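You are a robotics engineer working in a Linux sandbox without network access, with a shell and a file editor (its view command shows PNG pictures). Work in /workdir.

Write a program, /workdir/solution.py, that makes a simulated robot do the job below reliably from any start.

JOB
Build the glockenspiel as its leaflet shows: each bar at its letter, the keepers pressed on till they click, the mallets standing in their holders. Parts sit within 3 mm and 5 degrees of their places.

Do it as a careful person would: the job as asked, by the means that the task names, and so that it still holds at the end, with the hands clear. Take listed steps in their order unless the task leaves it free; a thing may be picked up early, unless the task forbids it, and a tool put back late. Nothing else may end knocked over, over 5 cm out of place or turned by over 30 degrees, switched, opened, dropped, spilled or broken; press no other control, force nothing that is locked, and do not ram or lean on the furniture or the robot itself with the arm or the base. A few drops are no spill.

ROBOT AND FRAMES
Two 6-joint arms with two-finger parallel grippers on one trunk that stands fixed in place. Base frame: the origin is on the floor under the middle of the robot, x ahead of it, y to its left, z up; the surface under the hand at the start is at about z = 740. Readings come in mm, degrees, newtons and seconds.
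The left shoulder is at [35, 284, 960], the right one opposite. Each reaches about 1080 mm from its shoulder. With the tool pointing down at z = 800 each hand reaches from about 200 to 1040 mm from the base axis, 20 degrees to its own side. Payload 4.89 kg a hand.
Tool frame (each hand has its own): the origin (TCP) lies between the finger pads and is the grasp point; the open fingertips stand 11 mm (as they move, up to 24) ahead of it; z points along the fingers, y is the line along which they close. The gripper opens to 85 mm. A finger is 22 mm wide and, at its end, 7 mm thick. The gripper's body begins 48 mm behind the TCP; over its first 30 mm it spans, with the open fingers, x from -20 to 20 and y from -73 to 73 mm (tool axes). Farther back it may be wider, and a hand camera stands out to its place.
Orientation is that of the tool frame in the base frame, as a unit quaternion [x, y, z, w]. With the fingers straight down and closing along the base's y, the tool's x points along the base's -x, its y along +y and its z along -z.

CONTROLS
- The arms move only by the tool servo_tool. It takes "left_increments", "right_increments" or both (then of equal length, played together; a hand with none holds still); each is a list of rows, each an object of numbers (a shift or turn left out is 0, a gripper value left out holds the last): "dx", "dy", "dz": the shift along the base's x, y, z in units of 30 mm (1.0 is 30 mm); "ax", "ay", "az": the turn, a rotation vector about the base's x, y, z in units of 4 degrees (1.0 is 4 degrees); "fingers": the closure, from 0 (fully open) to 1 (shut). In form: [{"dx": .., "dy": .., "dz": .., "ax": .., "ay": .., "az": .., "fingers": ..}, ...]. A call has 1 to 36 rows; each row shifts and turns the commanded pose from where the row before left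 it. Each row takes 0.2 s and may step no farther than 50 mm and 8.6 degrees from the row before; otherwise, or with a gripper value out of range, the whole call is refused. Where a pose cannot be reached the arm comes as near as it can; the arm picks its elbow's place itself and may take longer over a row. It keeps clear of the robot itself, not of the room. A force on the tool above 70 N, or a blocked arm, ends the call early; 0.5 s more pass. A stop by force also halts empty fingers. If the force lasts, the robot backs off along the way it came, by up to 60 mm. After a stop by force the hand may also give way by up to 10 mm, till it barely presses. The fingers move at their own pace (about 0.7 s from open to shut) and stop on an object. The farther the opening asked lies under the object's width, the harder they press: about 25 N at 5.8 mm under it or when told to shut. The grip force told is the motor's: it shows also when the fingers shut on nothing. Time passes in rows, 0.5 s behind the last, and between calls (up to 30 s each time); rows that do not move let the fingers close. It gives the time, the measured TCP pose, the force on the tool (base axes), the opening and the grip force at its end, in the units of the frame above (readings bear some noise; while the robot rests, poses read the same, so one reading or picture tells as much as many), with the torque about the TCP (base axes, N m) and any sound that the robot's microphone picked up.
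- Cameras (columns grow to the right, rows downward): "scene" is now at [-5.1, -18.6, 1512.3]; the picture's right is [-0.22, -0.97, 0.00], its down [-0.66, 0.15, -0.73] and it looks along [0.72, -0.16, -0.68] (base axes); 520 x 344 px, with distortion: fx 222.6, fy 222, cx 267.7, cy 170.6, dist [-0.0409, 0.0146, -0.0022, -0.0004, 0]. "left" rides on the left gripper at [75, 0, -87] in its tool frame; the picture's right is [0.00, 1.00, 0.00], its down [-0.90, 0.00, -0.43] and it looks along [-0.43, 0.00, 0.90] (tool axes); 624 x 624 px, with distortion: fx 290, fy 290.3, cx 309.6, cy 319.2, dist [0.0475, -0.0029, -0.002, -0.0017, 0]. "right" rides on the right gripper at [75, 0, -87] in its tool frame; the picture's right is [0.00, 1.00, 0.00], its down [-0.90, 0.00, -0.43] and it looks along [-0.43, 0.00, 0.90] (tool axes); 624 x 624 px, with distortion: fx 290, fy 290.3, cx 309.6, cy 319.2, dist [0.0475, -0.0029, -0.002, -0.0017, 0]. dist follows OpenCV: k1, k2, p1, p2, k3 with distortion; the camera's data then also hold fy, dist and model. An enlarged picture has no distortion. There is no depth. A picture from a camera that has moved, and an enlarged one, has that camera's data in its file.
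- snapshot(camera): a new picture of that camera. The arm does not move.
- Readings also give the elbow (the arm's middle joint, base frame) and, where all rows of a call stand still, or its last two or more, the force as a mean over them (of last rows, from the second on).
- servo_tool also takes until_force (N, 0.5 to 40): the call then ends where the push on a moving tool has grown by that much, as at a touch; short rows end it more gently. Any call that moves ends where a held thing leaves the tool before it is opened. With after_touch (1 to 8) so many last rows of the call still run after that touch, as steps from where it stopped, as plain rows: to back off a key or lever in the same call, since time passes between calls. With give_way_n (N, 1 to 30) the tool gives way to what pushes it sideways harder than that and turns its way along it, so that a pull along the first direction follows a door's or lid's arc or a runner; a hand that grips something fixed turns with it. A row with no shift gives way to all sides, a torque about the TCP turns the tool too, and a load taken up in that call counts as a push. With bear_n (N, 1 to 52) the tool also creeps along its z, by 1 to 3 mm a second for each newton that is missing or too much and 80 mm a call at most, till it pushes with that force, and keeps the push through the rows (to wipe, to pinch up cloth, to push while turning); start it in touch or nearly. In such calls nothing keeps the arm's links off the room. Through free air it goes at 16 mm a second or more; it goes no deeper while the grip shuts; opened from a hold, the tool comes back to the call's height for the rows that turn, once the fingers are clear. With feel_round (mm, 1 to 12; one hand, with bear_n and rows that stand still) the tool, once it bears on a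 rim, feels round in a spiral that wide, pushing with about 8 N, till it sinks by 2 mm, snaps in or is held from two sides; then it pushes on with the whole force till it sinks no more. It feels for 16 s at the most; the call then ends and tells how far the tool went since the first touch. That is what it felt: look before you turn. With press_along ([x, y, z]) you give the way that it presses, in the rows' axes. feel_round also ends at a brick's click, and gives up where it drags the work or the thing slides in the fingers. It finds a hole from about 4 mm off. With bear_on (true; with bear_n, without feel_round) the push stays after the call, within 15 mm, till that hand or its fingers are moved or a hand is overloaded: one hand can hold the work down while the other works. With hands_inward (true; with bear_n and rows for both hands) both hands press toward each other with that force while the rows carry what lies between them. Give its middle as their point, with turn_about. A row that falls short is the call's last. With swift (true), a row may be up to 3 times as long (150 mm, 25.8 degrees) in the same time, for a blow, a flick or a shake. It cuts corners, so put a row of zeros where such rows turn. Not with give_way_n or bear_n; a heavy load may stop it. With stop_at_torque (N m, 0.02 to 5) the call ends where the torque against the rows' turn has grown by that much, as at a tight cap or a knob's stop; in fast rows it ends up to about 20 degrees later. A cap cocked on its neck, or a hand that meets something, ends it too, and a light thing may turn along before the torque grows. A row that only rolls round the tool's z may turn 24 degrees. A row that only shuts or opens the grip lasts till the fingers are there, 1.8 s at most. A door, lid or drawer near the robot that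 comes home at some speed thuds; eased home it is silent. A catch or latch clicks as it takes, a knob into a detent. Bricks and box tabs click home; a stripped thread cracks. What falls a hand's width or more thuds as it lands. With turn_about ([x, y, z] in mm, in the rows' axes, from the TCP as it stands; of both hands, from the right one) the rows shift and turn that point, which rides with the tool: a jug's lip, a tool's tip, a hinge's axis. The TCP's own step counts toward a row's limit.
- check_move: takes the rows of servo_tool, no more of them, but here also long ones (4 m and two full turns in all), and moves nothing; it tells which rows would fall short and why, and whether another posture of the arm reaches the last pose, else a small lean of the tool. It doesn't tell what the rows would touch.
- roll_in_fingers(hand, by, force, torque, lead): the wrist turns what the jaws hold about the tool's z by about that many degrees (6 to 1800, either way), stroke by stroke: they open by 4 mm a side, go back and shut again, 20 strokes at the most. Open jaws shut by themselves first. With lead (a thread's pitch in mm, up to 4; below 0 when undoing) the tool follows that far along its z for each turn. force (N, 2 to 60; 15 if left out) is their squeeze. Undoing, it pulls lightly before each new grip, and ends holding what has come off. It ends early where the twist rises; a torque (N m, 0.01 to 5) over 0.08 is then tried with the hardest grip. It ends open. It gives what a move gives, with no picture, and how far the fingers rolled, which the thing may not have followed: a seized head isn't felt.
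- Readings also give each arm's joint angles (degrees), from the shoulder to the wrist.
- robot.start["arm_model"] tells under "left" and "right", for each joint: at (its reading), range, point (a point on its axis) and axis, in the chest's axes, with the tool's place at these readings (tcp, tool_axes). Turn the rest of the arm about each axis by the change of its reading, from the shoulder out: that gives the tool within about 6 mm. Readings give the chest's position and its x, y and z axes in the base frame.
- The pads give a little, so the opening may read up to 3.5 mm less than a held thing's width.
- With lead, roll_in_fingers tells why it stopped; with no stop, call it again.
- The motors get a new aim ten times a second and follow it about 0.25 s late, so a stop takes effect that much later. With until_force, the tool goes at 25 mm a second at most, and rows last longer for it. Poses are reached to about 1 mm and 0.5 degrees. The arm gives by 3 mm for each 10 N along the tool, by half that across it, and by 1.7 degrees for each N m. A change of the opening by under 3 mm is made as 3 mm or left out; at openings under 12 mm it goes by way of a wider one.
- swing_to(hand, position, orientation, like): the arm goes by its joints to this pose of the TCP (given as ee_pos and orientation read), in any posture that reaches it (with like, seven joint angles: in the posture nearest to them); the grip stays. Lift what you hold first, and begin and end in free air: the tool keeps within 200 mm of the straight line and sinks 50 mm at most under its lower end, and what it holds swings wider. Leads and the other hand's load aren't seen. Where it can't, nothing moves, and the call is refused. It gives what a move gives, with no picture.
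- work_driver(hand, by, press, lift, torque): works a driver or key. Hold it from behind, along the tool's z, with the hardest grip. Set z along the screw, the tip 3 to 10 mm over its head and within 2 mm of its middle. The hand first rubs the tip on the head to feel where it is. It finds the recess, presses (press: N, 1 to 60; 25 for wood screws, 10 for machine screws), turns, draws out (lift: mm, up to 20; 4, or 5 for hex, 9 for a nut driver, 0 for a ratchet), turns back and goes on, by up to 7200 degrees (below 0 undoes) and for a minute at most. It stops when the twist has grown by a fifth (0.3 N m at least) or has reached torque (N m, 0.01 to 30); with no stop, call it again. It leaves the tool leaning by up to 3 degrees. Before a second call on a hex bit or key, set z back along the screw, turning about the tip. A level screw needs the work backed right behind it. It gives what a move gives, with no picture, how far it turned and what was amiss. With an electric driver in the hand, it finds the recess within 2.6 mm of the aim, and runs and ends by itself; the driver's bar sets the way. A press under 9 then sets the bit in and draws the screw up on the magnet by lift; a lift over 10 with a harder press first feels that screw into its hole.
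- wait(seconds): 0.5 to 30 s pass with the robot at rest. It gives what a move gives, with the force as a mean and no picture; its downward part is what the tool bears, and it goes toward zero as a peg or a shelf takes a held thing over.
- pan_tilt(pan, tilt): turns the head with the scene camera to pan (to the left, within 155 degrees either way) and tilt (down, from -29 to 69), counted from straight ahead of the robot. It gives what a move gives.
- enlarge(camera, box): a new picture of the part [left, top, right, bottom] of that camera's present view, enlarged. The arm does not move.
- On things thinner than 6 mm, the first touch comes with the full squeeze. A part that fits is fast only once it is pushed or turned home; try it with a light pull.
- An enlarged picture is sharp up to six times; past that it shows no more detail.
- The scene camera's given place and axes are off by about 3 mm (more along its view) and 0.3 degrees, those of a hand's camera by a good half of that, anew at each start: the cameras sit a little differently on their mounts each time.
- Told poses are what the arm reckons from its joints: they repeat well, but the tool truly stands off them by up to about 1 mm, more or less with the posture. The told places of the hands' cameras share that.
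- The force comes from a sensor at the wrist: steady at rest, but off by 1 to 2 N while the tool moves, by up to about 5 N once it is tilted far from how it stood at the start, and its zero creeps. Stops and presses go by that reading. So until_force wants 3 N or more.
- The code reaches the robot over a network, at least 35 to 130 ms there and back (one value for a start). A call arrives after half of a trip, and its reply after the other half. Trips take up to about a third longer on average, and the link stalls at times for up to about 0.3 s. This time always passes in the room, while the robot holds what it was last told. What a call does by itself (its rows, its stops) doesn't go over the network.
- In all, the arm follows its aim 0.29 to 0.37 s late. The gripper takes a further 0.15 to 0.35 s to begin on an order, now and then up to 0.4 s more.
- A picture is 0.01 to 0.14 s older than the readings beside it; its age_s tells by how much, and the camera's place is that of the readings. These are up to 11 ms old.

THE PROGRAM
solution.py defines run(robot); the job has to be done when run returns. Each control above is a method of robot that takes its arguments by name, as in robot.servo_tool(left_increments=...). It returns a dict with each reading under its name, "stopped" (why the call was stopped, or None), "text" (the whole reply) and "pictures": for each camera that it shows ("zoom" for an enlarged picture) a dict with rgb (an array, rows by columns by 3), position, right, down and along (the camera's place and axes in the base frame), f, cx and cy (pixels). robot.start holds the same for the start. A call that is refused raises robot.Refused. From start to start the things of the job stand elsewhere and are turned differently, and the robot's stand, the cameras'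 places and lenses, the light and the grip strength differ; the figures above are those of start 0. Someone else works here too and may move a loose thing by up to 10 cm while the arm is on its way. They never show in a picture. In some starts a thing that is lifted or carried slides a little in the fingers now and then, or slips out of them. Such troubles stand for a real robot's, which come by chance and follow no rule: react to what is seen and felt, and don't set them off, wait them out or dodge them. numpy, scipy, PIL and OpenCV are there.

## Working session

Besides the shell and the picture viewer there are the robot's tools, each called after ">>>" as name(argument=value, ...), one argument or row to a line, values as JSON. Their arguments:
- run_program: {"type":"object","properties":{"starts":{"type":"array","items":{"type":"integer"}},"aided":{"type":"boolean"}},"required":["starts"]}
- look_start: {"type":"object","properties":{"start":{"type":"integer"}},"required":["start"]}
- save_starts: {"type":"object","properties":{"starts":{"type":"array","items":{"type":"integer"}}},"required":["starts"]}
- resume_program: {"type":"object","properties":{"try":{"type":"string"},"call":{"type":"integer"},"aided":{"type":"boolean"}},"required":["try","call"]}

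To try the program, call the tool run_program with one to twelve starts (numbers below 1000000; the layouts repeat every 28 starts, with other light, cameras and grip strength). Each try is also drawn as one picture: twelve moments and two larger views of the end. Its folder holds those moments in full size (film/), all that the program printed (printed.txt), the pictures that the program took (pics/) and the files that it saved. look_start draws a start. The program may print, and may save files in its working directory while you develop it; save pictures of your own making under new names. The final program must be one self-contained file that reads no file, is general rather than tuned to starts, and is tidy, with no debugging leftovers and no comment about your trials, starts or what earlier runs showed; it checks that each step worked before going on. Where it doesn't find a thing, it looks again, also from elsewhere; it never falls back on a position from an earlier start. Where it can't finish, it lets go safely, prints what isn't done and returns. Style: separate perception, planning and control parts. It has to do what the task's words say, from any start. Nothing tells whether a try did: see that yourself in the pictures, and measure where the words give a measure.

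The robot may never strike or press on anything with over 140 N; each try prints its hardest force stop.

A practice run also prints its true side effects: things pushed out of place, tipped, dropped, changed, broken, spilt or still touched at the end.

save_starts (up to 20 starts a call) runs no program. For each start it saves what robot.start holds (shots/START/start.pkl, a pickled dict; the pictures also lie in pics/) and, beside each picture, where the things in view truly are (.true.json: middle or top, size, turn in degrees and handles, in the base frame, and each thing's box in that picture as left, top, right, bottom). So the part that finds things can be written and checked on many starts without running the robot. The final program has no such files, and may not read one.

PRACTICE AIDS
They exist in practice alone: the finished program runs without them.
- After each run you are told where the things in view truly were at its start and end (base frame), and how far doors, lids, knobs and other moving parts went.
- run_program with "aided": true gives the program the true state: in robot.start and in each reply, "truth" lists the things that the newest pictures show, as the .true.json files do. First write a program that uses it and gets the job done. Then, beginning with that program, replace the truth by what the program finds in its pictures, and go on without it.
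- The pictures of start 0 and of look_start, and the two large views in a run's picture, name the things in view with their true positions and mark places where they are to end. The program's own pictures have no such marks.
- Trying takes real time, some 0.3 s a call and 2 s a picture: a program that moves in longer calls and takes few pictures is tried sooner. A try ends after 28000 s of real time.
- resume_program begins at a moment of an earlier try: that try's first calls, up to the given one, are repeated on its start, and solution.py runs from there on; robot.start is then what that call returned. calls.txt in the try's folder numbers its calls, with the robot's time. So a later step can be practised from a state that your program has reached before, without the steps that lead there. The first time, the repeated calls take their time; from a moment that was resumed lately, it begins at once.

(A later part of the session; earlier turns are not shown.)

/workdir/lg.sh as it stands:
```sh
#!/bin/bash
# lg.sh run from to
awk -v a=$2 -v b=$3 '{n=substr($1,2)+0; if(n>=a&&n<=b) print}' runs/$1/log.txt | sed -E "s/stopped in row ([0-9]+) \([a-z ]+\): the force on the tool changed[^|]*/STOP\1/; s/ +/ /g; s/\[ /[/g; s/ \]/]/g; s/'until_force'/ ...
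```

```bash
cd /workdir && for r in $(ls runs | tail -3); do echo $r; ./lg.sh $r 0 2000 150 | grep -E "PRINT|fit end|shaft|uf: [34]|lag"; done
```

```text
067_start109
[485] PRINT DEV turn 12 0
[489] fit end s0.7 [-47.8 -180.9 193.3 -0.3 10.8 0.4] d [-0.0 0.5 0. 0.1 10.8 -0.0] tip [-72.6 -179.9 63.6]
[492] r 27 {uf: 3} [-57.4 -180.7 129.2 0.1 -48.7 -0.4] F [-0.8 2.4 -1.3] T [-2.2 -3.1 -3.2] gap 7.5 23.4 STOP20
[494] fit end s0.7 [-60.1 -180.2 132.0 -0.1 0.4 -0.4] d [0.0 0.1 0. -0.1 0.4 -0.] tip [-61.1 -181.2 0.0]
[495] PRINT DEV late 0
[497] r 36 {uf: 4} [24.3 -181.4 129.2 0.0 -49.5 0.1] F [-0.9 1.8 -1.3] T [-1.7 -3.2 -2.5] gap 7.5 24.1 STOP36
[498] shaft False [59.461784362793, 54.1211227416992]
[501] fit end s0.6 [-81.0 -180.6 193.5 -0.0 0.9 -0.3] d [0.0 -0.2 0. -0.1 0.6 -0.] tip [-83.1 -181.4 61.5]
[504] r 27 {uf: 3} [-57.8 -181.4 129.2 0.3 -49.7 0.2] F [-0.9 1.9 -1.4] T [-1.9 -4. -2.7] gap 7.5 23.6 STOP20
[506] fit end s0.7 [-60.4 -180.5 132.0 0.0 0.1 0.0] d [0.0 0.4 -0. -0.0 -0.0 0.] tip [-60.7 -180.5 0.0]
[510] r 36 {uf: 4} [24.4 -181.7 129.2 0.2 -50.1 -0.0] F [-1. 2.1 -0.7] T [-2. -3.1 -2.9] gap 7.5 23.9 STOP36
[511] shaft False [57.491374206543, 51.7945739746094]
[514] fit end s0.7 [-80.8 -180.5 193.4 0.2 0.1 0.2] d [0.0 -0.2 0. 0.1 0.1 -0.] tip [-81.2 -179.8 61.4]
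[517] r 27 {uf: 3} [-57.5 -181.1 129.0 -0.0 -50.0 0.1] F [-0.7 2.4 -1.7] T [-2.2 -3.8 -3.3] gap 7.5 23.7 STOP20
[519] fit end s0.7 [-60.3 -180.5 132.0 -0.3 -0.0 0.0] d [0. 0.0 0. -0.0 0.0 -0.] tip [-60.1 -180.4 0.0]
[522] r 36 {uf: 4} [24.2 -181.7 129.2 0.3 -50.0 0.1] F [-1.1 2.3 -1.3] T [-2.2 -3.7 -3.2] gap 7.5 23.7 STOP36
[523] shaft False [55.89295806884766, 49.34237365722656]
[523] PRINT far mallet: it does not go in
[528] r 13 {uf: 3} [-160.0 -23.5 -6.0 89.7 36.9 0.3] F [0.6 2.5 0.8] T [-2.7 0.5 -0.9] gap 7.5 23.9 STOP12
[547] fit end s0.7 [-78.0 -179.6 194.9 -0.1 -0.4 0.4] d [0.0 0.5 0. 0.2 -0.4 -0.] tip [-77.0 -178.7 62.9]
[550] r 27 {uf: 3} [-60.2 -181.2 129.5 -0.3 -49.5 -0.1] F [-1. 2. -1.1] T [-1.8 -3.1 -2.8] gap 8.2 23.8 STOP19
[552] fit end s0.7 [-59.9 -180.7 132.0 -0.2 -0.3 -0.2] d [0.0 -0.1 -0. -0.3 -0.0 0.0] tip [-59.1 -181.3 0.0]
[555] r 36 {uf: 4} [21.9 -181.2 129.5 0.0 -49.2 -0.0] F [-0.6 2.3 -1.] T [-2.2 -3.4 -3.1] gap 8.2 23.9 STOP36
[556] shaft False [53.5894348144531, 47.13834381103516]
[559] fit end s0.6 [-78.3 -180.1 194.2 0. 0.4 0.1] d [0.0 0.2 -0. 0.0 0.3 -0.] tip [-79.4 -179.8 62.2]
[562] r 27 {uf: 3} [-60.6 -181.9 129.5 -0.1 -49.5 0.0] F [-0.9 2.1 -1.5] T [-1.9 -3.1 -2.8] gap 8.2 23.5 STOP19
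[564] fit end s0.7 [-60.1 -181.2 132. -0.0 0.0 -0.0] d [0.0 0.3 -0. -0.0 0.1 0.] tip [-60.4 -181.3 0.]
[567] r 36 {uf: 4} [21.5 -181.8 129.6 -0.3 -49.5 0.1] F [-0.8 2.6 -1.5] T [-2.4 -3.8 -3.4] gap 8.2 23.7 STOP36
[568] shaft False [56.0290100097656, 48.96809997558594]
[571] fit end s0.6 [-78.7 -180.1 193.7 0.5 -0.4 -0.2] d [0.0 -0.0 0. -0.0 -0.1 -0.] tip [-77.8 -180.6 61.7]
[574] r 27 {uf: 3} [-60.3 -181.4 129.5 -0.2 -49.5 0.2] F [-1.3 2.3 -1.4] T [-2.1 -3.9 -3.] gap 8.2 24.0 STOP20
[576] fit end s0.7 [-59.8 -180.6 132. -0.1 0.1 0.0] d [0.0 0.1 0. 0.0 0.1 -0.] tip [-60.1 -180.5 0.]
[580] r 36 {uf: 4} [21.7 -182.1 129.4 -0.3 -49.5 -0.0] F [-0.7 2.4 -1.2] T [-2.3 -3. -3.1] gap 8.2 24.7 STOP36
[581] shaft False [54.8646011352539, 50.8100387573242]
[581] PRINT far mallet: it does not go in
[586] r 13 {uf: 3} [-130.4 -22.4 -5.1 90. 37.6 -0.4] F [0.6 3. 0.5] T [-4.2 0.5 -1.] gap 8.2 24.1 STOP13
[601] r 13 {uf: 3} [-160.6 -20.0 -8.4 -89.8 2.0 0.0] F [0.4 1.1 0.1] T [-2.3 0.4 0.] gap 8.2 23.6 STOP13
[618] fit end s0.7 [-79.7 -180.9 193.3 -0.3 -0.3 0.2] d [0.0 0.5 0. 0.2 -0.1 -0.] tip [-78.9 -180.3 61.3]
[621] r 27 {uf: 3} [-59.4 -180.8 130.1 0.0 -49.6 -0.3] F [-0.9 2.3 -1.8] T [-2. -3.6 -3.] gap 8.2 23.6 STOP20
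[623] fit end s0.7 [-59.7 -180.0 132.0 0.0 -0.3 -0.4] d [0.0 0.2 0. -0.3 -0.2 -0.] tip [-58.9 -181.1 0.0]
[626] r 36 {uf: 4} [22.6 -181.5 130.2 -0.1 -49.1 0.3] F [-0.9 2.5 -1.5] T [-2.4 -3.5 -3.3] gap 8.2 23.4 STOP36
[627] shaft False [56.9907669067383, 50.9939514160156]
[630] fit end s0.7 [-79.3 -180.0 193.7 0.1 0.3 -0.2] d [0.0 0.0 0. -0.3 0.1 -0.] tip [-80.0 -180.4 61.7]
[633] r 27 {uf: 3} [-60.2 -181.9 129.9 0.0 -49.6 0.1] F [-0.8 2.2 -1.3] T [-2.1 -3.4 -3.] gap 8.2 23.4 STOP20
[635] fit end s0.7 [-60.3 -181.1 132.0 0.0 -0.0 -0.4] d [0.0 0. -0. 0.0 0.1 -0.] tip [-60.2 -182.1 0.0]
[638] r 36 {uf: 4} [22.4 -181.4 130.2 -0.2 -50.0 0.6] F [-1.2 1.8 -0.8] T [-3. -3.7 -3.3] gap 8.2 23.4 STOP36
[639] shaft False [58.4896530151367, 52.0952453613281]
[642] fit end s0.6 [-78.7 -180.5 193.5 0.1 1.1 -0.0] d [0. -0.0 0. -0.1 0.9 -0.] tip [-81.2 -180.5 61.6]
[645] r 27 {uf: 3} [-59.7 -181.4 129.9 -0.5 -50.6 0.6] F [-1. 2. -1.6] T [-2. -3.4 -2.7] gap 8.2 23.9 STOP19
[647] fit end s0.7 [-59.6 -180.6 132. -0.5 -0.0 0.2] d [0.0 -0.1 -0. 0.2 -0.0 -0.0] tip [-59.5 -180.1 0.]
[650] r 36 {uf: 4} [21.6 -182.0 130.4 -0.0 -50.6 0.4] F [-1. 2.4 -1.5] T [-2.3 -4.1 -3.5] gap 8.2 23.2 STOP36
[651] shaft False [48.7549743652344, 43.27699279785156]
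[651] PRINT far mallet: it does not go in
[656] r 13 {uf: 3} [-130.5 -23.6 -5.7 89.6 36.6 -0.3] F [0.9 2.9 0.5] T [-4.2 1. -1.1] gap 7.5 23.9 STOP13
[673] r 13 {uf: 3} [-160.8 -19.5 -9.3 -89.9 1.8 0.7] F [0.6 1.2 0.] T [-2.8 0.6 0.] gap 7.5 23.9 STOP13
[687] fit end s0.7 [-78.9 -179.2 194.0 -0.0 -0.4 0.3] d [0.0 0.6 0. 0.3 -0.3 0.] tip [-77.9 -178.4 62.0]
[690] r 27 {uf: 3} [-59.8 -181.5 129.2 -0.2 -49.4 -0.2] F [-0.5 2.5 -1.3] T [-2.3 -3.1 -3.4] gap 8.2 23.9 STOP20
[692] fit end s0.7 [-60.1 -180.6 132.0 -0.2 0.1 -0.1] d [0.0 0.2 0. -0.2 -0.0 0.] tip [-60.4 -181. 0.0]
[695] r 36 {uf: 4} [21.7 -182.2 129.5 -0.3 -49.8 -0.0] F [-0.9 2.3 -1.5] T [-2.1 -4. -3.1] gap 8.2 23.6 STOP36
[696] shaft False [53.603889465332, 50.3265823364258]
[699] fit end s0.7 [-78.5 -180.2 194.0 0.5 0.7 -0.3] d [0.0 0.1 0. -0.1 0.6 -0.] tip [-80.1 -181.1 62.0]
[702] r 27 {uf: 3} [-59.8 -181.7 129.5 -0.3 -50.3 -0.1] F [-0.9 2.2 -1.5] T [-2.1 -3.4 -3.] gap 8.2 24.0 STOP19
[704] fit end s0.7 [-60.1 -180.5 132.0 -0.2 -0.3 -0.0] d [0.0 0.2 -0. 0.1 -0.1 0.] tip [-59.4 -180.6 0.0]
[707] r 36 {uf: 4} [21.8 -182.1 129.4 -0.5 -50.3 -0.1] F [-1. 2.9 -1.1] T [-2.7 -4.4 -3.8] gap 8.2 23.6 STOP36
[708] shaft False [54.3933395385742, 51.35877685546875]
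[711] fit end s0.7 [-78.3 -180.7 193.9 0.3 0.4 0.2] d [0.0 -0.0 0. 0.0 0.1 -0.] tip [-79.4 -180.0 61.9]
[714] r 27 {uf: 3} [-59.7 -181.6 129.4 -0.3 -50.3 -0.1] F [-1. 2.5 -1.] T [-2.2 -3.3 -3.3] gap 8.2 23.9 STOP19
[716] fit end s0.7 [-59.6 -180.8 132.0 -0.2 0.0 0.0] d [0.0 -0.1 0. 0.0 0.2 0.] tip [-59.8 -180.7 0.0]
[723] r 36 {uf: 4} [22.3 -181.9 129.5 0.0 -50.8 -0.2] F [-0.9 2.7 -2.] T [-2.5 -3.8 -3.6] gap 8.2 23.7 STOP36
[724] shaft False [51.9070556640625, 48.5297561645508]
[724] PRINT far mallet: it does not go in
[729] r 13 {uf: 3} [-131.3 -23.7 -4.9 90. 36.3 -0.2] F [0.4 2.9 0.2] T [-3.3 0.3 -0.9] gap 8.2 24.1 STOP13
[745] r 13 {uf: 3} [-161.0 -19.7 -8.3 -89.9 1.8 -0.0] F [0.7 1.3 0.1] T [-2.3 0.7 -0.1] gap 8.2 24.2 STOP13
[764] fit end s0.6 [-79.5 -180.4 193.8 0.0 -0.1 -0.0] d [0.0 0.3 0. 0.2 -0.6 -0.] tip [-79.3 -180.4 61.8]
[767] r 27 {uf: 3} [-59.3 -180.6 129.6 -0.6 -49.8 0.1] F [-1. 2.3 -1.2] T [-2.3 -3.1 -3.1] gap 8.2 23.6 STOP19
[769] fit end s0.7 [-59.8 -179.9 132.0 -0.5 -0.3 0.0] d [0.0 0.3 -0. -0.1 0.2 0.] tip [-59.0 -179.7 0.0]
[773] r 36 {uf: 4} [23.3 -181.6 129.7 -0.2 -49.5 0.1] F [-0.9 2. -1.2] T [-2.1 -3.2 -2.8] gap 8.2 24.1 STOP36
[774] shaft False [52.91107482910156, 49.6442352294922]
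[777] fit end s0.7 [-79.2 -181.0 194.0 -0.0 1. -0.4] d [0.0 -0.0 -0. -0.1 0.7 0.0] tip [-81.5 -181.9 62.0]
[780] r 27 {uf: 3} [-59.2 -181.4 129.7 -0.2 -50.3 0.2] F [-1.4 2.2 -1.3] T [-2.3 -3.4 -3.2] gap 8.2 23.4 STOP19
[782] fit end s0.7 [-60.0 -180.4 132.0 -0.1 -0.2 0.] d [0.0 0.2 0. 0.0 -0.1 -0.] tip [-59.4 -180.4 0.0]
[787] r 36 {uf: 4} [22.0 -181.8 129.6 -0.3 -50.4 0.2] F [-1.5 2.3 -1.4] T [-2. -4.4 -3.2] gap 8.2 23.7 STOP36
[788] shaft False [58.9780349731445, 53.062744140625]
[791] fit end s0.7 [-99.1 -180.5 194.2 -0.0 0.7 0.] d [0.0 -0.0 0. -0. 0.4 0.] tip [-100.8 -180.5 62.2]
[794] r 27 {uf: 3} [-59.4 -181.9 129.8 -0.0 -50.3 0.0] F [-1.1 2. -1.2] T [-1.9 -3. -2.8] gap 8.2 23.5 STOP20
[796] fit end s0.7 [-60.0 -180.9 132.0 0.0 -0.2 -0.1] d [-0.0 0.0 -0. 0.0 -0.4 0.] tip [-59.5 -181.3 0.0]
[802] r 36 {uf: 4} [22.5 -181.7 129.9 0.0 -50.4 0.4] F [-1.3 1.8 -1.5] T [-2.2 -4.6 -2.9] gap 8.2 24.0 STOP36
[803] shaft False [46.39351654052734, 44.32445373535156]
[803] PRINT far mallet: it does not go in
[808] r 13 {uf: 3} [-160.9 -21.7 -5.5 89.6 37.5 0.1] F [0.2 2.5 0.2] T [-2.9 0.2 -0.8] gap 8.2 23.9 STOP13
[828] fit end s0.7 [-79.0 -179.5 193.0 -0.3 -1.3 -0.1] d [0. 0.5 0. -0.3 -1.5 -0.0] tip [-76.0 -179.8 61.0]
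[831] r 27 {uf: 3} [-59.6 -181.7 129.1 -0.2 -48.7 -0.4] F [-1.4 2.2 -1.1] T [-2.1 -3.8 -2.9] gap 8.2 24.1 STOP20
[833] fit end s0.7 [-59.5 -180.8 132.0 -0.4 -0.1 -0.4] d [0.0 0.2 0. -0.2 0.1 0.] tip [-59.2 -181.8 0.0]
[837] r 36 {uf: 4} [21.7 -181.4 129.3 0.2 -48.5 0.2] F [-1.2 2.1 -1.2] T [-2.2 -3.8 -2.7] gap 8.2 23.5 STOP36
[838] shaft False [53.84368896484375, 50.2535873413086]
[841] fit end s0.7 [-79.2 -181.0 193.6 0.3 0.3 -0.2] d [0.0 -0.0 0. -0.2 0.0 -0.] tip [-79.9 -181.5 61.6]
[844] r 27 {uf: 3} [-59.8 -180.9 129.1 -0.2 -48.9 0.1] F [-1.2 2.2 -1.4] T [-2.3 -4.2 -2.9] gap 8.2 24.1 STOP20
[846] fit end s0.7 [-59.4 -180.1 132.0 -0.4 0.0 -0.0] d [0.0 0.1 -0. 0.1 0.2 0.] tip [-59.5 -180.2 0.0]
[852] r 36 {uf: 4} [21.3 -181.5 129.3 0.0 -49.2 0.2] F [-1.6 2. -0.9] T [-2.2 -3.8 -2.9] gap 8.2 23.9 STOP36
[853] shaft False [52.8770492553711, 49.564892578125]
[856] fit end s0.7 [-78.2 -180.6 193.5 0.0 0.6 -0.5] d [0.0 -0.2 0. -0.5 0.3 0.] tip [-79.6 -182. 61.5]
[859] r 27 {uf: 3} [-60.4 -181.5 129.2 0.2 -49.5 0.6] F [-1.1 1.8 -2.] T [-1.8 -3.9 -2.6] gap 8.2 24.2 STOP20
[861] fit end s0.7 [-59.9 -180.6 132.0 0.0 -0.0 0.2] d [0.0 0.5 0. 0.2 0.2 0.] tip [-59.9 -180.1 0.0]
[865] r 36 {uf: 4} [21.7 -181.9 129.4 0.2 -49.5 0.4] F [-1.8 2. -1.4] T [-2. -4.7 -2.9] gap 8.2 23.9 STOP36
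[866] shaft False [51.6463638305664, 49.337614440918]
[866] PRINT far mallet: it does not go in
[871] r 13 {uf: 3} [-159.2 -20.9 -4.7 89.0 39.3 -0.0] F [0.5 2.4 0.9] T [-2.2 0.3 -0.8] gap 7.5 23.7 STOP11
[892] fit end s0.7 [-79.3 -179.5 194.2 -0.2 -0.3 -0.5] d [0.0 0.4 0. -0.3 -0.5 -0.] tip [-78.5 -180.8 62.2]
[895] r 27 {uf: 3} [-60.1 -181.5 129.3 -0.4 -49.6 -0.3] F [-1.4 2.2 -0.8] T [-1.9 -3.3 -2.9] gap 8.2 23.8 STOP19
[897] fit end s0.7 [-60.2 -180.7 132.0 -0.4 -0.1 0.] d [0.0 0.3 -0. -0.1 -0.0 0.] tip [-59.8 -180.7 0.0]
[900] r 36 {uf: 4} [22.1 -181.4 129.6 0.0 -49.8 -0.3] F [-1.5 2.1 -1.4] T [-2. -4.2 -3.] gap 8.2 23.9 STOP36
[901] shaft False [50.13900146484375, 49.8823913574219]
[904] fit end s0.7 [-78.3 -180.5 193.9 0.3 0.1 -0.1] d [0.0 0.2 -0. -0.2 0.3 0.0] tip [-78.7 -180.8 61.9]
[907] r 27 {uf: 3} [-59.7 -182.0 129.4 -0.3 -49.6 -0.3] F [-1.5 2.4 -1.7] T [-2.3 -3.8 -3.3] gap 8.2 23.7 STOP19
[909] fit end s0.7 [-60.1 -180.7 132.0 -0.3 0.1 -0.2] d [0.0 0.1 0. 0.0 -0.0 -0.] tip [-60.4 -181.2 0.0]
[912] r 36 {uf: 4} [21.8 -181.6 129.3 0.0 -50.0 -0.0] F [-1.8 1.7 1.6] T [-1.6 -3.6 -2.6] gap 8.2 24.2 
[913] shaft False [55.6962127685547, 50.2195816040039]
[916] fit end s0.6 [-79.2 -181.4 191.6 0.1 -0.0 -0.] d [0.0 -0.3 0. -0.1 0.0 -0.] tip [-79.0 -181.4 59.6]
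[919] r 27 {uf: 3} [-59.5 -180.8 129.0 -0.3 -49.6 -0.1] F [-1.6 2.3 -1.5] T [-2.2 -4.5 -3.1] gap 8.2 24.4 STOP20
[921] fit end s0.7 [-59.8 -180.4 132. -0.3 0.1 -0.0] d [0.0 0.0 -0. 0.0 0.0 -0.] tip [-60.1 -180.4 0.]
[924] r 36 {uf: 4} [21.8 -181.7 129.3 0.0 -49.9 -0.0] F [-1.6 1.9 -1.] T [-1.6 -3.3 -2.7] gap 8.2 24.2 STOP36
[925] shaft False [54.99315338134766, 49.2146011352539]
[925] PRINT far mallet: it does not go in
[930] r 13 {uf: 3} [-159.9 -23.1 -5.3 89.9 37.5 -0.4] F [0.2 2.9 0.7] T [-3.2 0. -0.7] gap 8.2 23.8 STOP13
[948] fit end s0.6 [-79.9 -179.6 193.3 0.0 -0.2 0.3] d [0.0 0.3 0. 0.2 -0.3 -0.] tip [-79.3 -178.8 61.3]
[951] r 27 {uf: 3} [-58.4 -181.7 129.6 -0.1 -49.9 -0.2] F [-1.6 1.9 -0.8] T [-1.9 -3.6 -2.7] gap 8.2 24.2 STOP19
[953] fit end s0.7 [-59.9 -181.0 132.0 -0.1 -0.1 -0.2] d [0.0 0.6 0. -0.1 -0.0 -0.] tip [-59.7 -181.5 0.0]
[956] r 36 {uf: 4} [22.9 -181.9 129.7 -0.2 -49.9 -0.2] F [-1.7 1.9 -1.1] T [-1.8 -4.4 -2.8] gap 8.2 23.9 STOP36
[957] shaft False [52.807080078125, 50.1776657104492]
[960] fit end s0.6 [-79.1 -179.9 193.6 -0.0 0.2 -0.2] d [0. -0.0 0. -0.2 0.1 -0.0] tip [-79.7 -180.4 61.6]
[963] r 27 {uf: 3} [-59.1 -181.6 129.7 -0.1 -49.9 0.4] F [-1.7 2.5 -1.1] T [-2.3 -3.7 -3.5] gap 8.2 23.9 STOP20
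[965] fit end s0.7 [-60.7 -180.9 132.0 -0.1 -0.3 0.2] d [-0.0 -0.0 -0. 0.0 -0.3 0.] tip [-60.0 -180.4 0.0]
[972] r 36 {uf: 4} [23.2 -181.9 129.8 -0.1 -50.0 0.2] F [-1.6 1.8 -1.] T [-2.1 -3.7 -2.9] gap 8.2 23.8 STOP36
[973] shaft False [50.1303512573242, 48.4527313232422]
[976] fit end s0.7 [-79.8 -180.9 193.3 0.0 0.6 -0.2] d [0.0 -0.1 0. -0.0 0.4 -0.] tip [-81.2 -181.4 61.3]
[979] r 27 {uf: 3} [-58.7 -181.4 129.7 0. -50.1 0.3] F [-1.3 2.2 -1.2] T [-2.1 -3.6 -3.1] gap 8.2 23.4 STOP20
[981] fit end s0.7 [-60.2 -180.7 132.0 -0.0 -0.1 0.0] d [0.0 0.2 -0. -0.0 0.0 0.] tip [-59.9 -180.6 0.0]
[984] r 36 {uf: 4} [23.2 -181.9 129.8 -0.1 -50.1 0.3] F [-1.2 2.5 -0.9] T [-2.4 -4.4 -3.3] gap 8.2 23.3 STOP36
[985] shaft False [54.17352447509766, 48.3360046386719]
[985] PRINT far mallet: it does not go in
[990] r 13 {uf: 3} [-160.7 -22.0 -6. 89.6 37.3 -0.0] F [0. 2.9 1.3] T [-2.5 0.2 -0.7] gap 8.2 24.0 STOP13
[1006] fit end s0.6 [-79.6 -180.2 193.1 -0.0 -0.6 -0.2] d [0.0 0.2 0. 0.0 -0.6 -0.] tip [-78.2 -180.7 61.1]
[1009] r 27 {uf: 3} [-59.6 -181.2 130.1 -0.2 -49.5 -0.0] F [-1.7 1.9 -1.2] T [-1.6 -3.9 -2.7] gap 8.2 23.5 STOP19
[1011] fit end s0.7 [-59.9 -180.6 132.0 -0.2 -0.1 -0.1] d [0.0 0.5 -0. -0.0 0.1 0.] tip [-59.6 -180.8 0.0]
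[1015] r 36 {uf: 4} [22.4 -181.7 130.2 -0.2 -49.2 0.0] F [-1.6 2.1 -0.9] T [-1.8 -3.9 -2.9] gap 8.2 24.2 STOP36
[1016] shaft False [49.9667938232422, 46.7942565917969]
[1019] fit end s0.7 [-79.7 -180.8 194.5 0.1 -0.2 -0.1] d [0.0 -0.1 0. -0.1 0.0 -0.] tip [-79.1 -181.3 62.5]
[1022] r 27 {uf: 3} [-59.5 -180.6 129.9 -0.0 -49.4 0.0] F [-1.9 2.4 -1.4] T [-2.1 -4. -3.2] gap 8.2 23.8 STOP19
[1024] fit end s0.7 [-59.9 -180.1 132.0 -0.0 0.0 -0.2] d [0.0 0.0 -0. -0.0 0.0 0.] tip [-59.9 -180.7 0.0]
[1031] r 36 {uf: 4} [22.4 -181.8 130.1 -0.1 -49.6 0.2] F [-2.1 2. -0.6] T [-1.8 -3.6 -2.7] gap 8.2 24.1 STOP36
[1032] shaft False [55.95531158447266, 51.05023193359375]
[1035] fit end s0.7 [-79.2 -179.7 194.0 0.0 0.3 -0.0] d [0.0 0.1 0. -0.0 0.4 -0.] tip [-79.9 -179.8 62.0]
[1038] r 27 {uf: 3} [-59.3 -182. 130.0 -0.0 -49.5 0.2] F [-1.4 2.3 -1.2] T [-2.1 -3.9 -3.1] gap 8.2 23.9 STOP19
[1040] fit end s0.7 [-59.7 -181.3 132.0 -0.0 0.1 -0.0] d [0. -0.3 0. 0.0 -0.1 0.] tip [-60. -181.4 0.0]
[1043] r 36 {uf: 4} [23.0 -181.2 130.1 -0.2 -49.5 0.1] F [-1.5 1.7 -0.8] T [-2.3 -3.7 -2.9] gap 8.2 23.9 STOP36
[1044] shaft False [51.49491271972656, 49.93446197509766]
[1044] PRINT far mallet: it does not go in
[1044] PRINT Not finished: the far mallet could not be put in.
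[1044] PRINT Not put in: far mallet.
[1044] PRINT Not put in: near mallet.
[1049] r 13 {uf: 3} [-160.8 -20.3 -5.4 89.7 37.8 -0.0] F [0.3 2.6 0.8] T [-2.4 0.2 -0.7] gap 8.2 23.4 STOP13
< truncated lines 163-296 >
...let: it does not go in
[522] r 13 {uf: 3} [-159.4 -19.9 -4.8 90.1 40.2 0.4] F [-1.6 0. 0.3] T [-0.4 -1.5 1.] gap 7.7 32.9 STOP10
[541] fit end s0.6 [-78.9 -180.3 194.4 -0.1 -0.2 -0.2] d [0.0 -0.7 0. -0.1 -0.1 0.] tip [-78.2 -181. 62.4]
[544] r 27 {uf: 3} [-59.2 -179.9 127.9 -0.0 -49.3 0.4] F [-2. -0.3 -1.1] T [0.2 -4.1 -0.1] gap 7.7 32.9 STOP21
[546] fit end s0.7 [-59.3 -180.9 132.0 -0.2 0.3 0.3] d [-0. -0.3 -0. -0.0 0.3 -0.] tip [-60.1 -180.0 0.0]
[550] r 36 {uf: 4} [22.5 -180.1 128.5 -0.0 -49.6 -0.2] F [-1.7 -0.1 -1.3] T [-0.2 -4.7 -0.3] gap 7.7 33.0 STOP36
[551] shaft False [40.36541900634766, 40.2649353027344]
[554] fit end s0.6 [-78.8 -181.0 192.9 -0.1 0.1 -0.0] d [0.0 -0.1 0. 0.2 0.0 -0.] tip [-79.1 -181.1 60.9]
[557] r 27 {uf: 3} [-60.1 -180.1 128.0 0.5 -50.1 0.0] F [-1.9 -0.4 -0.8] T [0.4 -4.4 0.1] gap 7.7 32.5 STOP20
[559] fit end s0.7 [-59.8 -180.8 132.0 0.3 -0.2 0.2] d [0.0 0.1 0. -0. 0.1 0.] tip [-59.2 -180.4 0.0]
[566] r 36 {uf: 4} [22.2 -178.8 128.3 0.0 -49.9 -0.3] F [-2.9 -0.2 1.1] T [0.2 -4.7 0.] gap 7.7 32.7 
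[567] shaft False [44.827555847168, 40.491682434082]
[570] fit end s0.6 [-78.8 -181.7 191.4 -0.0 -0.0 -0.1] d [0. -0.1 0. -0.0 -0.1 -0.] tip [-78.6 -182.1 59.4]
[573] r 27 {uf: 3} [-59.7 -179.0 128.1 0.5 -49.5 0.3] F [-2.2 -0.3 -1.9] T [0.4 -4.8 0.] gap 7.7 32.9 STOP19
[575] fit end s0.7 [-59.8 -180.2 132.0 0.2 0.0 0.3] d [0.0 -0.1 0. -0.0 -0.1 -0.] tip [-59.9 -179.4 0.0]
[580] r 36 {uf: 4} [22.5 -179.2 128.1 0.0 -49.9 -0.2] F [-1.6 -0.6 -1.] T [0.3 -4. 0.3] gap 7.7 32.8 STOP36
[581] shaft False [49.56297760009766, 43.85101623535156]
[581] PRINT far mallet: it does not go in
[586] r 13 {uf: 3} [-159.9 -24.2 -4.8 89.8 38.1 0.1] F [-1. 0.1 0.3] T [-1. -1.5 0.7] gap 7.7 32.7 STOP13
[603] fit end s0.5 [-79.6 -180.5 194.4 -0.3 -0.2 -0.4] d [0.0 -0.7 0. -0.4 -0.3 0.] tip [-79.1 -181.5 62.4]
[606] r 27 {uf: 3} [-58.8 -179.3 128.4 0.4 -49.6 -0.0] F [-2.1 -0.5 -0.8] T [0.3 -4.4 0.1] gap 7.7 33.2 STOP21
[608] fit end s0.7 [-59.6 -180.2 132.0 0.1 0.5 0.0] d [0. -0.0 0. -0.1 0.5 0.] tip [-60.9 -180.1 0.0]
[612] r 36 {uf: 4} [21.7 -179.9 128.0 0.3 -50.1 -0.1] F [-2.6 -0.1 -1.2] T [0.4 -4.9 -0.1] gap 7.7 32.9 STOP36
[613] shaft False [49.452180480957, 40.9075897216797]
[616] fit end s0.6 [-78.0 -181.1 193.9 0.1 0.3 -0.1] d [0.0 -0.0 0. -0.0 0.2 0.] tip [-78.7 -181.4 61.9]
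[619] r 27 {uf: 3} [-59.8 -179.3 128.0 0.0 -50.9 0.0] F [-2.2 -0.3 -1.4] T [0.1 -5.4 0.] gap 7.7 33.1 STOP20
[621] fit end s0.7 [-60.5 -180.1 132.0 -0.3 -0.5 0.1] d [0. 0.0 0. 0.0 -0.0 0.] tip [-59.3 -179.7 0.0]
[625] r 36 {uf: 4} [22.3 -179.3 128.3 0.4 -50.4 -0.2] F [-2.1 -0.4 -1.2] T [0.3 -5. 0.] gap 7.7 32.5 STOP36
[626] shaft False [46.1641189575195, 38.6433166503906]
[629] fit end s0.6 [-78.5 -181.2 193.7 0.1 0.2 -0.1] d [0.0 -0.2 0. -0. 0.1 0.] tip [-79.2 -181.6 61.7]
[632] r 27 {uf: 3} [-59.9 -179.8 128.2 0.4 -50.4 0.2] F [-1.7 -0.8 -1.4] T [0.6 -4.5 0.5] gap 7.7 32.9 STOP20
[634] fit end s0.7 [-60.5 -180.8 132.0 0.1 -0.2 0.2] d [0.0 0.0 0. -0.0 -0.3 0.] tip [-60.0 -180.2 0.0]
[638] r 36 {uf: 4} [22.6 -179.8 128.2 0.1 -50.1 -0.1] F [-2. -0.3 -1.9] T [0.3 -5.9 0.1] gap 7.7 33.0 STOP36
[639] shaft False [46.65186462402344, 41.4677688598633]
[639] PRINT far mallet: it does not go in
[644] r 13 {uf: 3} [-159.1 -22.9 -5.0 90.4 38.3 0.3] F [-1.2 0.1 -0.3] T [-0.7 -1.6 0.8] gap 7.7 32.9 STOP11
[662] fit end s0.6 [-77.6 -180.3 193.8 0.0 -0.0 -0.3] d [0.0 -0.6 0. -0.3 -0.1 0.] tip [-77.6 -181.0 61.8]
[665] r 27 {uf: 3} [-61.1 -180.0 129.3 0.1 -50.0 0.2] F [-2.5 0.2 -1.5] T [-0.3 -5.1 -0.4] gap 7.7 32.7 STOP19
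[667] fit end s0.7 [-61.1 -180.8 132.0 -0.1 -0.7 0.2] d [0.0 -0.2 0. 0.0 -0.4 0.] tip [-59.3 -180.3 0.0]
[671] r 36 {uf: 4} [21.0 -179.9 129.2 0.1 -49.3 -0.0] F [-1.6 -0.3 -1.2] T [0.2 -4.7 0.] gap 7.7 32.2 STOP36
[672] shaft False [53.1218811035156, 42.5227951049805]
[675] fit end s0.6 [-78.4 -181.4 193.5 -0. 0.4 0.1] d [0.0 -0.1 0. 0.1 0.3 0.] tip [-79.4 -181.0 61.5]
[678] r 27 {uf: 3} [-59.9 -179.4 129.2 0.2 -49.6 -0.0] F [-1.9 0. -1.2] T [-0.1 -4.6 -0.4] gap 7.7 32.9 STOP20
[680] fit end s0.7 [-59.9 -180.3 132. -0.0 -0.2 -0.1] d [0.0 -0.1 0. -0.1 -0.1 -0.] tip [-59.3 -180.6 0.0]
[684] r 36 {uf: 4} [21.6 -179.8 129.4 0.1 -49.6 -0.0] F [-1.7 -0.2 -1.4] T [0.2 -4.5 -0.2] gap 7.7 33.0 STOP36
[685] shaft False [41.7806594848633, 40.0263137817383]
[688] fit end s0.6 [-78.5 -181.0 193.8 -0.1 0.0 0.2] d [0.0 0.2 0. 0.2 -0.0 0.] tip [-78.7 -180.6 61.8]
[691] r 27 {uf: 3} [-60.6 -178.9 129.2 0.6 -49.3 0.0] F [-1.8 -0.4 -1.] T [0.3 -4.2 0.1] gap 7.7 33.4 STOP20
[693] fit end s0.7 [-60.3 -179.8 132.0 0.3 0.0 0.1] d [0.0 -0.0 0. -0.0 0.0 0.] tip [-60.4 -179.5 0.0]
[696] r 36 {uf: 4} [21.5 -179.5 129.4 0.0 -49.8 -0.1] F [-1.6 -0.3 -1.1] T [0.3 -4.6 -0.1] gap 7.7 32.7 STOP36
[697] shaft False [50.41219329833984, 42.50799407958984]
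[697] PRINT far mallet: it does not go in
[702] r 13 {uf: 3} [-160.2 -23.2 -4.5 90.4 38.3 0.2] F [-1.6 0. 0.6] T [-0.8 -2. 1.1] gap 7.7 32.8 STOP11
[722] fit end s0.5 [-79.9 -179.6 194.0 0.1 -0. -0.2] d [0.0 -0.7 0. -0.2 -0.2 -0.] tip [-79.9 -180.1 62.0]
[725] r 27 {uf: 3} [-58.9 -180.5 128.5 -0.1 -50.1 0.1] F [-2.1 -0.2 -1.1] T [0.2 -4.2 0.] gap 7.7 33.1 STOP21
[727] fit end s0.7 [-59.6 -181.2 132.0 -0.1 0.1 0.1] d [0.0 -0.1 -0. 0.1 0.4 -0.] tip [-60.0 -180.9 0.0]
[731] r 36 {uf: 4} [22.6 -180.3 128.5 0.1 -50.5 0.0] F [-1.7 -0.1 -1.1] T [0.1 -4.1 -0.2] gap 7.7 32.8 STOP36
[732] shaft False [46.5676818847656, 41.85777282714844]
[735] fit end s0.5 [-79.2 -181.2 192.8 -0.1 0.1 0.0] d [0.0 -0.3 0. 0.1 -0.0 -0.] tip [-79.7 -181.2 60.8]
[738] r 27 {uf: 3} [-59.3 -179.7 128.4 -0.1 -50.4 -0.2] F [-1.8 -0.4 -1.] T [0.6 -3.6 0.2] gap 7.7 33.0 STOP20
[740] fit end s0.7 [-59.9 -180.9 132.0 -0.1 -0.0 -0.2] d [0.0 0.1 -0. -0.0 0.1 0.] tip [-59.8 -181.4 0.0]
[746] r 36 {uf: 4} [22.5 -179.8 128.5 -0.3 -50.6 0.0] F [-1.4 0. -1.2] T [0. -4.1 -0.3] gap 7.7 33.1 STOP36
[747] shaft False [49.21775970458984, 41.5711700439453]
[750] fit end s0.5 [-79.5 -180.9 193.3 -0.2 0.5 0.0] d [0.0 -0.4 0. 0.0 0.2 -0.] tip [-80.7 -180.8 61.3]
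[753] r 27 {uf: 3} [-59.1 -178.7 128.4 0.1 -50.5 -0.2] F [-1.3 -0.1 -1.1] T [0.1 -3.8 -0.1] gap 7.7 33.1 STOP20
[755] fit end s0.7 [-59.4 -179.7 132.0 0.1 -0.0 -0.2] d [0.0 0.4 0. -0.0 -0.1 -0.] tip [-59.2 -180.2 0.0]
[762] r 36 {uf: 4} [22.4 -179.4 128.5 0.1 -50.3 -0.1] F [-2.2 -0.6 -0.8] T [0.6 -4.5 0.4] gap 7.7 33.1 STOP36
[763] shaft False [48.1851333618164, 38.3960006713867]
[763] PRINT far mallet: it does not go in
[768] r 13 {uf: 3} [-129.9 -23.1 -5.1 90.1 38.2 -0.1] F [-1.3 -0.6 0.3] T [0.6 -1.5 0.7] gap 7.7 32.5 STOP11
[785] r 13 {uf: 3} [-159.2 -19.7 -8.7 -89.7 2.1 0.0] F [-1.3 0.4 1.5] T [-0.9 -1.9 0.] gap 7.7 32.8 STOP13
[804] fit end s0.5 [-78.7 -181.0 194.1 0.0 -0.4 -0.2] d [-0.0 -0.8 -0. -0.3 -0.5 -0.0] tip [-77.6 -181.6 62.1]
[807] r 27 {uf: 3} [-59.5 -179.7 127.4 0.2 -49.5 -0.0] F [-2.1 -0.5 -0.6] T [0.4 -3.9 0.2] gap 7.7 32.8 STOP21
[809] fit end s0.7 [-59.8 -180.8 132.0 0.0 0.5 0.0] d [0.0 -0.0 -0. 0.2 0.5 -0.0] tip [-61.2 -180.7 0.0]
[816] r 36 {uf: 4} [22.3 -179.3 127.5 0.2 -50.0 -0.0] F [-1.8 -0.6 -1.1] T [0.4 -4.3 0.5] gap 7.7 32.6 STOP36
[817] shaft False [48.51514892578125, 40.7359817504883]
[820] fit end s0.6 [-78.9 -181.2 193.5 -0. -0.1 -0.1] d [0.0 -0.2 0. 0.0 -0.0 0.] tip [-78.7 -181.5 61.5]
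[823] r 27 {uf: 3} [-59.1 -179.5 127.5 0.1 -50.3 -0.2] F [-2.6 -0.5 -0.6] T [0.6 -4.3 0.5] gap 7.7 32.5 STOP20
[825] fit end s0.7 [-59.5 -180.6 132.0 -0.0 -0.0 -0.2] d [-0.0 -0.1 0. -0.1 0.1 0.] tip [-59.3 -181.0 0.0]
[829] r 36 {uf: 4} [22.2 -179.3 127.4 0.1 -50.1 -0.1] F [-1.9 -0.3 -0.8] T [0.3 -4.6 0.1] gap 7.7 33.0 STOP36
[830] shaft False [44.2367446899414, 38.9573715209961]
[833] fit end s0.5 [-79.3 -181.6 193.3 0.0 -0.2 0.1] d [0.0 -0.0 0. 0.2 -0.3 -0.] tip [-78.9 -181.3 61.3]
[836] r 27 {uf: 3} [-58.9 -179.4 127.2 0.1 -50.1 -0.2] F [-1.5 -0.3 -1.3] T [0.2 -4.4 0.] gap 7.7 32.8 STOP21
[838] fit end s0.7 [-59.1 -180.3 132.0 -0.0 0.0 -0.0] d [0.0 0.3 -0. -0.0 0.3 0.] tip [-59.2 -180.4 0.0]
[841] r 36 {uf: 4} [22.4 -179.7 127.5 0.1 -50.1 -0.1] F [-1.7 0. -1.] T [0. -4.2 -0.2] gap 7.7 33.2 STOP36
[842] shaft False [49.2512435913086, 44.70664978027344]
[842] PRINT far mallet: it does not go in
[847] r 13 {uf: 3} [-159.7 -24.6 -4.7 90.3 37.9 0.3] F [-1.5 -0.3 0.7] T [0.5 -1.9 1.4] gap 7.7 32.8 STOP11
[864] fit end s0.5 [-80.4 -181.8 193.5 -0.3 -0.5 -0.2] d [0.0 -0.6 0. -0.0 -0.6 -0.] tip [-79.2 -182.3 61.5]
[867] r 27 {uf: 3} [-58.3 -179.8 127.4 0.1 -49.2 0.1] F [-1.7 -0.5 -1.] T [0.6 -4.1 0.5] gap 7.7 32.8 STOP22
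[869] fit end s0.7 [-58.9 -180.6 132.0 0.1 0.5 0.0] d [-0. -0.3 0. 0.1 0.6 -0.] tip [-60.3 -180.5 0.0]
[872] r 36 {uf: 4} [22.7 -179.5 128.0 0.0 -49.8 0.0] F [-2. -0.9 -0.9] T [0.8 -4.4 0.8] gap 7.7 33.0 STOP36
[873] shaft False [50.0643966674805, 42.94430084228516]
[876] fit end s0.6 [-79.7 -181.6 193.5 -0.3 -0.0 0.1] d [0.0 -0.2 0. 0.1 -0.1 -0.] tip [-79.5 -181.2 61.5]
[879] r 27 {uf: 3} [-59.3 -178.8 127.6 0.2 -50.0 0.0] F [-1.3 -0.4 -0.8] T [0.4 -3.8 0.4] gap 7.7 32.8 STOP20
[881] fit end s0.7 [-59.6 -179.9 132.0 0.2 -0.0 0.0] d [0.0 -0.0 -0. -0.1 0.2 0.] tip [-59.4 -179.9 0.0]
[884] r 36 {uf: 4} [22.6 -179.7 127.9 -0.3 -50.1 -0.0] F [-1.6 -0.6 -1.2] T [0.5 -4.3 0.2] gap 7.7 33.4 STOP36
[885] shaft False [46.81302185058594, 38.61522369384766]
[888] fit end s0.6 [-79.1 -180.7 193.7 0.2 0.4 0.1] d [0.0 -0.1 0. 0.1 0.1 -0.] tip [-80.2 -180.3 61.7]
[891] r 27 {uf: 3} [-59.1 -179.3 128.0 0.2 -50.3 -0.0] F [-1.7 -0.5 -1.1] T [0.4 -4.5 0.2] gap 7.7 32.6 STOP20
[893] fit end s0.7 [-60.2 -180.7 132.0 0.2 -0.4 0.0] d [0.0 0.3 0. -0.0 -0.3 -0.] tip [-59.0 -180.7 0.0]
[898] r 36 {uf: 4} [22.9 -179.3 127.9 -0.2 -50.0 -0.1] F [-2.7 -0.6 2.1] T [0.6 -4. 0.5] gap 7.7 32.6 
[899] shaft False [51.6343551635742, 42.97364807128906]
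[899] PRINT far mallet: it does not go in
[904] r 13 {uf: 3} [-159.5 -23.8 -5.1 90.2 38.0 0.0] F [-1.1 -0.2 0.5] T [-0.3 -1.6 0.9] gap 7.7 33.3 STOP11
[925] fit end s0.5 [-79.6 -180.5 194.2 0.1 0.0 -0.3] d [0. -1. 0. -0.1 0.0 -0.] tip [-79.8 -181.4 62.2]
[928] r 27 {uf: 3} [-59.3 -179.9 129.1 -0.0 -50.4 0.2] F [-1.6 -0.3 -1.] T [0.3 -4. 0.] gap 7.7 33.2 STOP21
[930] fit end s0.7 [-60.1 -181.0 132.0 0.0 -0. 0.1] d [0.0 -0.0 0. 0.0 0.1 -0.] tip [-60.1 -180.6 0.0]
[935] r 36 {uf: 4} [22.7 -179.4 128.8 -0.1 -50.4 0.1] F [-3.2 0.1 2.] T [0. -4.1 -0.2] gap 7.7 33.1 
[936] shaft False [51.3010238647461, 42.9444366455078]
[939] fit end s0.6 [-99.3 -180.5 191.6 0.0 0.2 -0.2] d [-0.0 -0.0 0. -0.0 -0.0 -0.] tip [-100.0 -181.1 59.6]
[942] r 27 {uf: 3} [-59.3 -179.6 128.7 -0.0 -50.9 0.1] F [-1.9 -0.7 -0.7] T [0.7 -4.2 0.7] gap 7.7 33.2 STOP20
[944] fit end s0.7 [-59.7 -180.5 132.0 -0.0 -0.2 0.1] d [-0. 0.2 0. 0.1 0.3 -0.] tip [-59.2 -180.1 0.0]
[949] r 36 {uf: 4} [22.3 -179.4 128.8 -0.1 -50.9 0.1] F [-2. -0.5 -0.5] T [0.2 -3.9 0.2] gap 7.7 33.3 STOP36
[950] shaft False [38.9986557006836, 36.2875183105469]
[953] fit end s0.6 [-99.4 -181.2 193.2 0.1 0.0 0.0] d [-0.0 -0.2 0. -0.1 -0.2 -0.] tip [-99.6 -181.0 61.2]
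[956] r 27 {uf: 3} [-59.1 -179.2 128.6 -0.0 -50.4 0.2] F [-2.4 -0.8 -1.2] T [0.6 -4.6 0.7] gap 7.7 33.0 STOP20
[958] fit end s0.7 [-60.0 -180.3 132.0 0.0 -0.0 0.0] d [0.0 -0.0 0. -0.0 -0.1 -0.] tip [-59.9 -180.1 0.0]
[961] r 36 {uf: 4} [22.5 -179.8 128.9 -0.1 -50.5 0.2] F [-1.9 -0.3 -0.4] T [0.3 -4. 0.2] gap 7.7 32.6 STOP36
[962] shaft False [45.4816879272461, 40.3982971191406]
[962] PRINT far mallet: it does not go in
[967] r 13 {uf: 3} [-159.7 -22.3 -5.3 90.3 38.0 -0.2] F [-1.6 -0.4 1.3] T [0.6 -2.1 1.5] gap 7.7 33.4 STOP11
[983] fit end s0.5 [-78.6 -181.6 193.3 0.0 -0.2 -0.2] d [0.0 -0.8 0. -0.0 -0.3 -0.] tip [-78.0 -182.1 61.3]
[986] r 27 {uf: 3} [-59.9 -179.9 127.8 -0.2 -49.3 0.4] F [-2.1 -0.6 -1.2] T [0.6 -4.3 0.4] gap 7.7 32.7 STOP21
[988] fit end s0.7 [-60.7 -180.8 132.0 -0.1 0.3 0.5] d [0.0 0.0 -0. 0.1 0.3 -0.] tip [-61.6 -179.7 0.0]
[991] r 36 {uf: 4} [22.8 -179.6 128.0 -0.1 -49.9 -0.2] F [-2. -0.1 -0.3] T [0.2 -3.8 0.] gap 7.7 33.1 STOP36
[992] shaft False [48.16365661621094, 42.3435821533203]
[995] fit end s0.5 [-78.8 -181.6 193.5 -0.0 0.1 -0.1] d [0.0 -0.3 0. 0.0 0.1 -0.] tip [-79.1 -181.9 61.5]
[998] r 27 {uf: 3} [-59.2 -179.2 127.9 -0.0 -49.9 -0.3] F [-2. -0.2 -0.3] T [0.3 -3.8 0.] gap 7.7 32.8 STOP20
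[1000] fit end s0.7 [-59.9 -180.1 132.0 0.0 0.1 -0.2] d [-0.0 0.1 0. -0.0 0.1 -0.] tip [-60.3 -180.7 0.0]
[1003] r 36 {uf: 4} [22.1 -179.7 128.0 -0.1 -50.4 0.1] F [-2.2 -0.4 -0.7] T [0.3 -4.4 0.3] gap 7.7 32.9 STOP36
[1004] shaft False [43.96175537109375, 39.0392364501953]
[1007] fit end s0.5 [-78.8 -181.4 193.2 0.1 -0.0 0.2] d [0.0 -0.3 0. -0. 0.0 -0.] tip [-78.7 -180.8 61.2]
[1010] r 27 {uf: 3} [-59.1 -178.7 127.8 -0.1 -50.1 -0.2] F [-1.7 -0.3 -0.4] T [0.3 -3.1 0.3] gap 7.7 32.9 STOP20
[1012] fit end s0.7 [-59.5 -179.8 132.0 -0.0 0.3 -0.3] d [-0.0 0.1 0. -0.1 0.3 -0.] tip [-60.3 -180.5 0.0]
[1015] r 36 {uf: 4} [22.4 -179.5 128.1 -0.1 -50.5 0.] F [-1.9 -0.4 -0.1] T [0.4 -3.4 0.3] gap 7.7 33.0 STOP36
[1016] shaft False [40.7606994628906, 38.2687316894531]
[1016] PRINT far mallet: it does not go in
[1021] r 13 {uf: 3} [-130.4 -23.7 -5.1 90.2 37.6 -0.0] F [-1.4 0.2 1.2] T [-0.4 -1.6 1.] gap 7.7 32.6 STOP12
[1038] r 13 {uf: 3} [-159.5 -20.0 -6.3 -90.2 1.7 0.2] F [-0.6 0.5 1.9] T [-0.7 -1. 0.1] gap 7.7 32.9 STOP11
[1053] fit end s0.5 [-78.3 -181.4 194.4 -0.1 -0.1 -0.2] d [-0.0 -0.8 0. -0.0 -0.2 -0.] tip [-78.0 -182.0 62.4]
[1056] r 27 {uf: 3} [-59.6 -179.4 128.0 -0.0 -50.0 0.3] F [-1.1 -0.6 -0.7] T [0.7 -3.3 0.4] gap 7.7 32.6 STOP21
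[1058] fit end s0.7 [-60.1 -180.4 132.0 -0.2 0.2 0.2] d [0.0 -0.1 -0. 0.0 0.3 -0.] tip [-60.7 -179.7 0.0]
[1061] r 36 {uf: 4} [22.0 -179.9 128.0 -0.1 -50.4 0.2] F [-2.3 -0.3 2.6] T [0.5 -2.5 0.3] gap 7.7 32.3 
[1062] shaft False [51.6814422607422, 43.7678207397461]
[1065] fit end s0.6 [-78.7 -181.2 190.8 0.2 0.0 -0.0] d [0.0 -0.3 0. 0.1 -0.1 -0.] tip [-78.9 -181.3 58.8]
[1068] r 27 {uf: 3} [-59.0 -178.4 127.9 0.3 -50.1 -0.0] F [-1.8 -0.9 0.] T [1. -2.5 0.9] gap 7.7 32.8 STOP20
[1070] fit end s0.7 [-59.1 -179.9 132. 0.2 0.3 -0.0] d [0.0 0.1 0. -0.0 0.3 -0.] tip [-59.8 -180.0 0.]
[1073] r 36 {uf: 4} [22.0 -179.5 128.2 -0.2 -50.8 0.1] F [-1.8 -0.8 -0.1] T [0.7 -3.1 0.7] gap 7.7 33.0 STOP36
[1074] shaft False [44.9603942871094, 39.5790802001953]
[1077] fit end s0.6 [-78.8 -180.8 193.4 0.2 0.3 -0.1] d [0.0 -0.1 0. -0.0 0.1 -0.] tip [-79.6 -181.3 61.4]
[1080] r 27 {uf: 3} [-59.2 -178.7 127.8 -0.3 -50.9 0.2] F [-1.5 -0.3 -0.2] T [0.1 -3.3 -0.1] gap 7.7 33.1 STOP20
[1082] fit end s0.7 [-59.7 -179.9 132.0 -0.3 -0.5 0.1] d [0.0 0.2 0. -0.0 -0.2 -0.] tip [-58.5 -179.6 0.0]
[1086] r 36 {uf: 4} [22.1 -179.7 128.2 0.2 -50.4 -0.2] F [-1.6 -0.3 -0.3] T [0.2 -3.5 -0.1] gap 7.7 32.7 STOP36
[1087] shaft False [50.8467742919922, 42.6125747680664]
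[1087] PRINT far mallet: it does not go in
[1087] PRINT Not finished: the far mallet could not be put in.
[1087] PRINT Not put in: far mallet.
[1087] PRINT Not put in: near mallet.
[1092] r 13 {uf: 3} [-159.1 -24.3 -4.3 90.1 37.1 0.2] F [-0.5 -0.2 1.7] T [-0.1 -0.6 0.1] gap 7.7 32.9 STOP12
```

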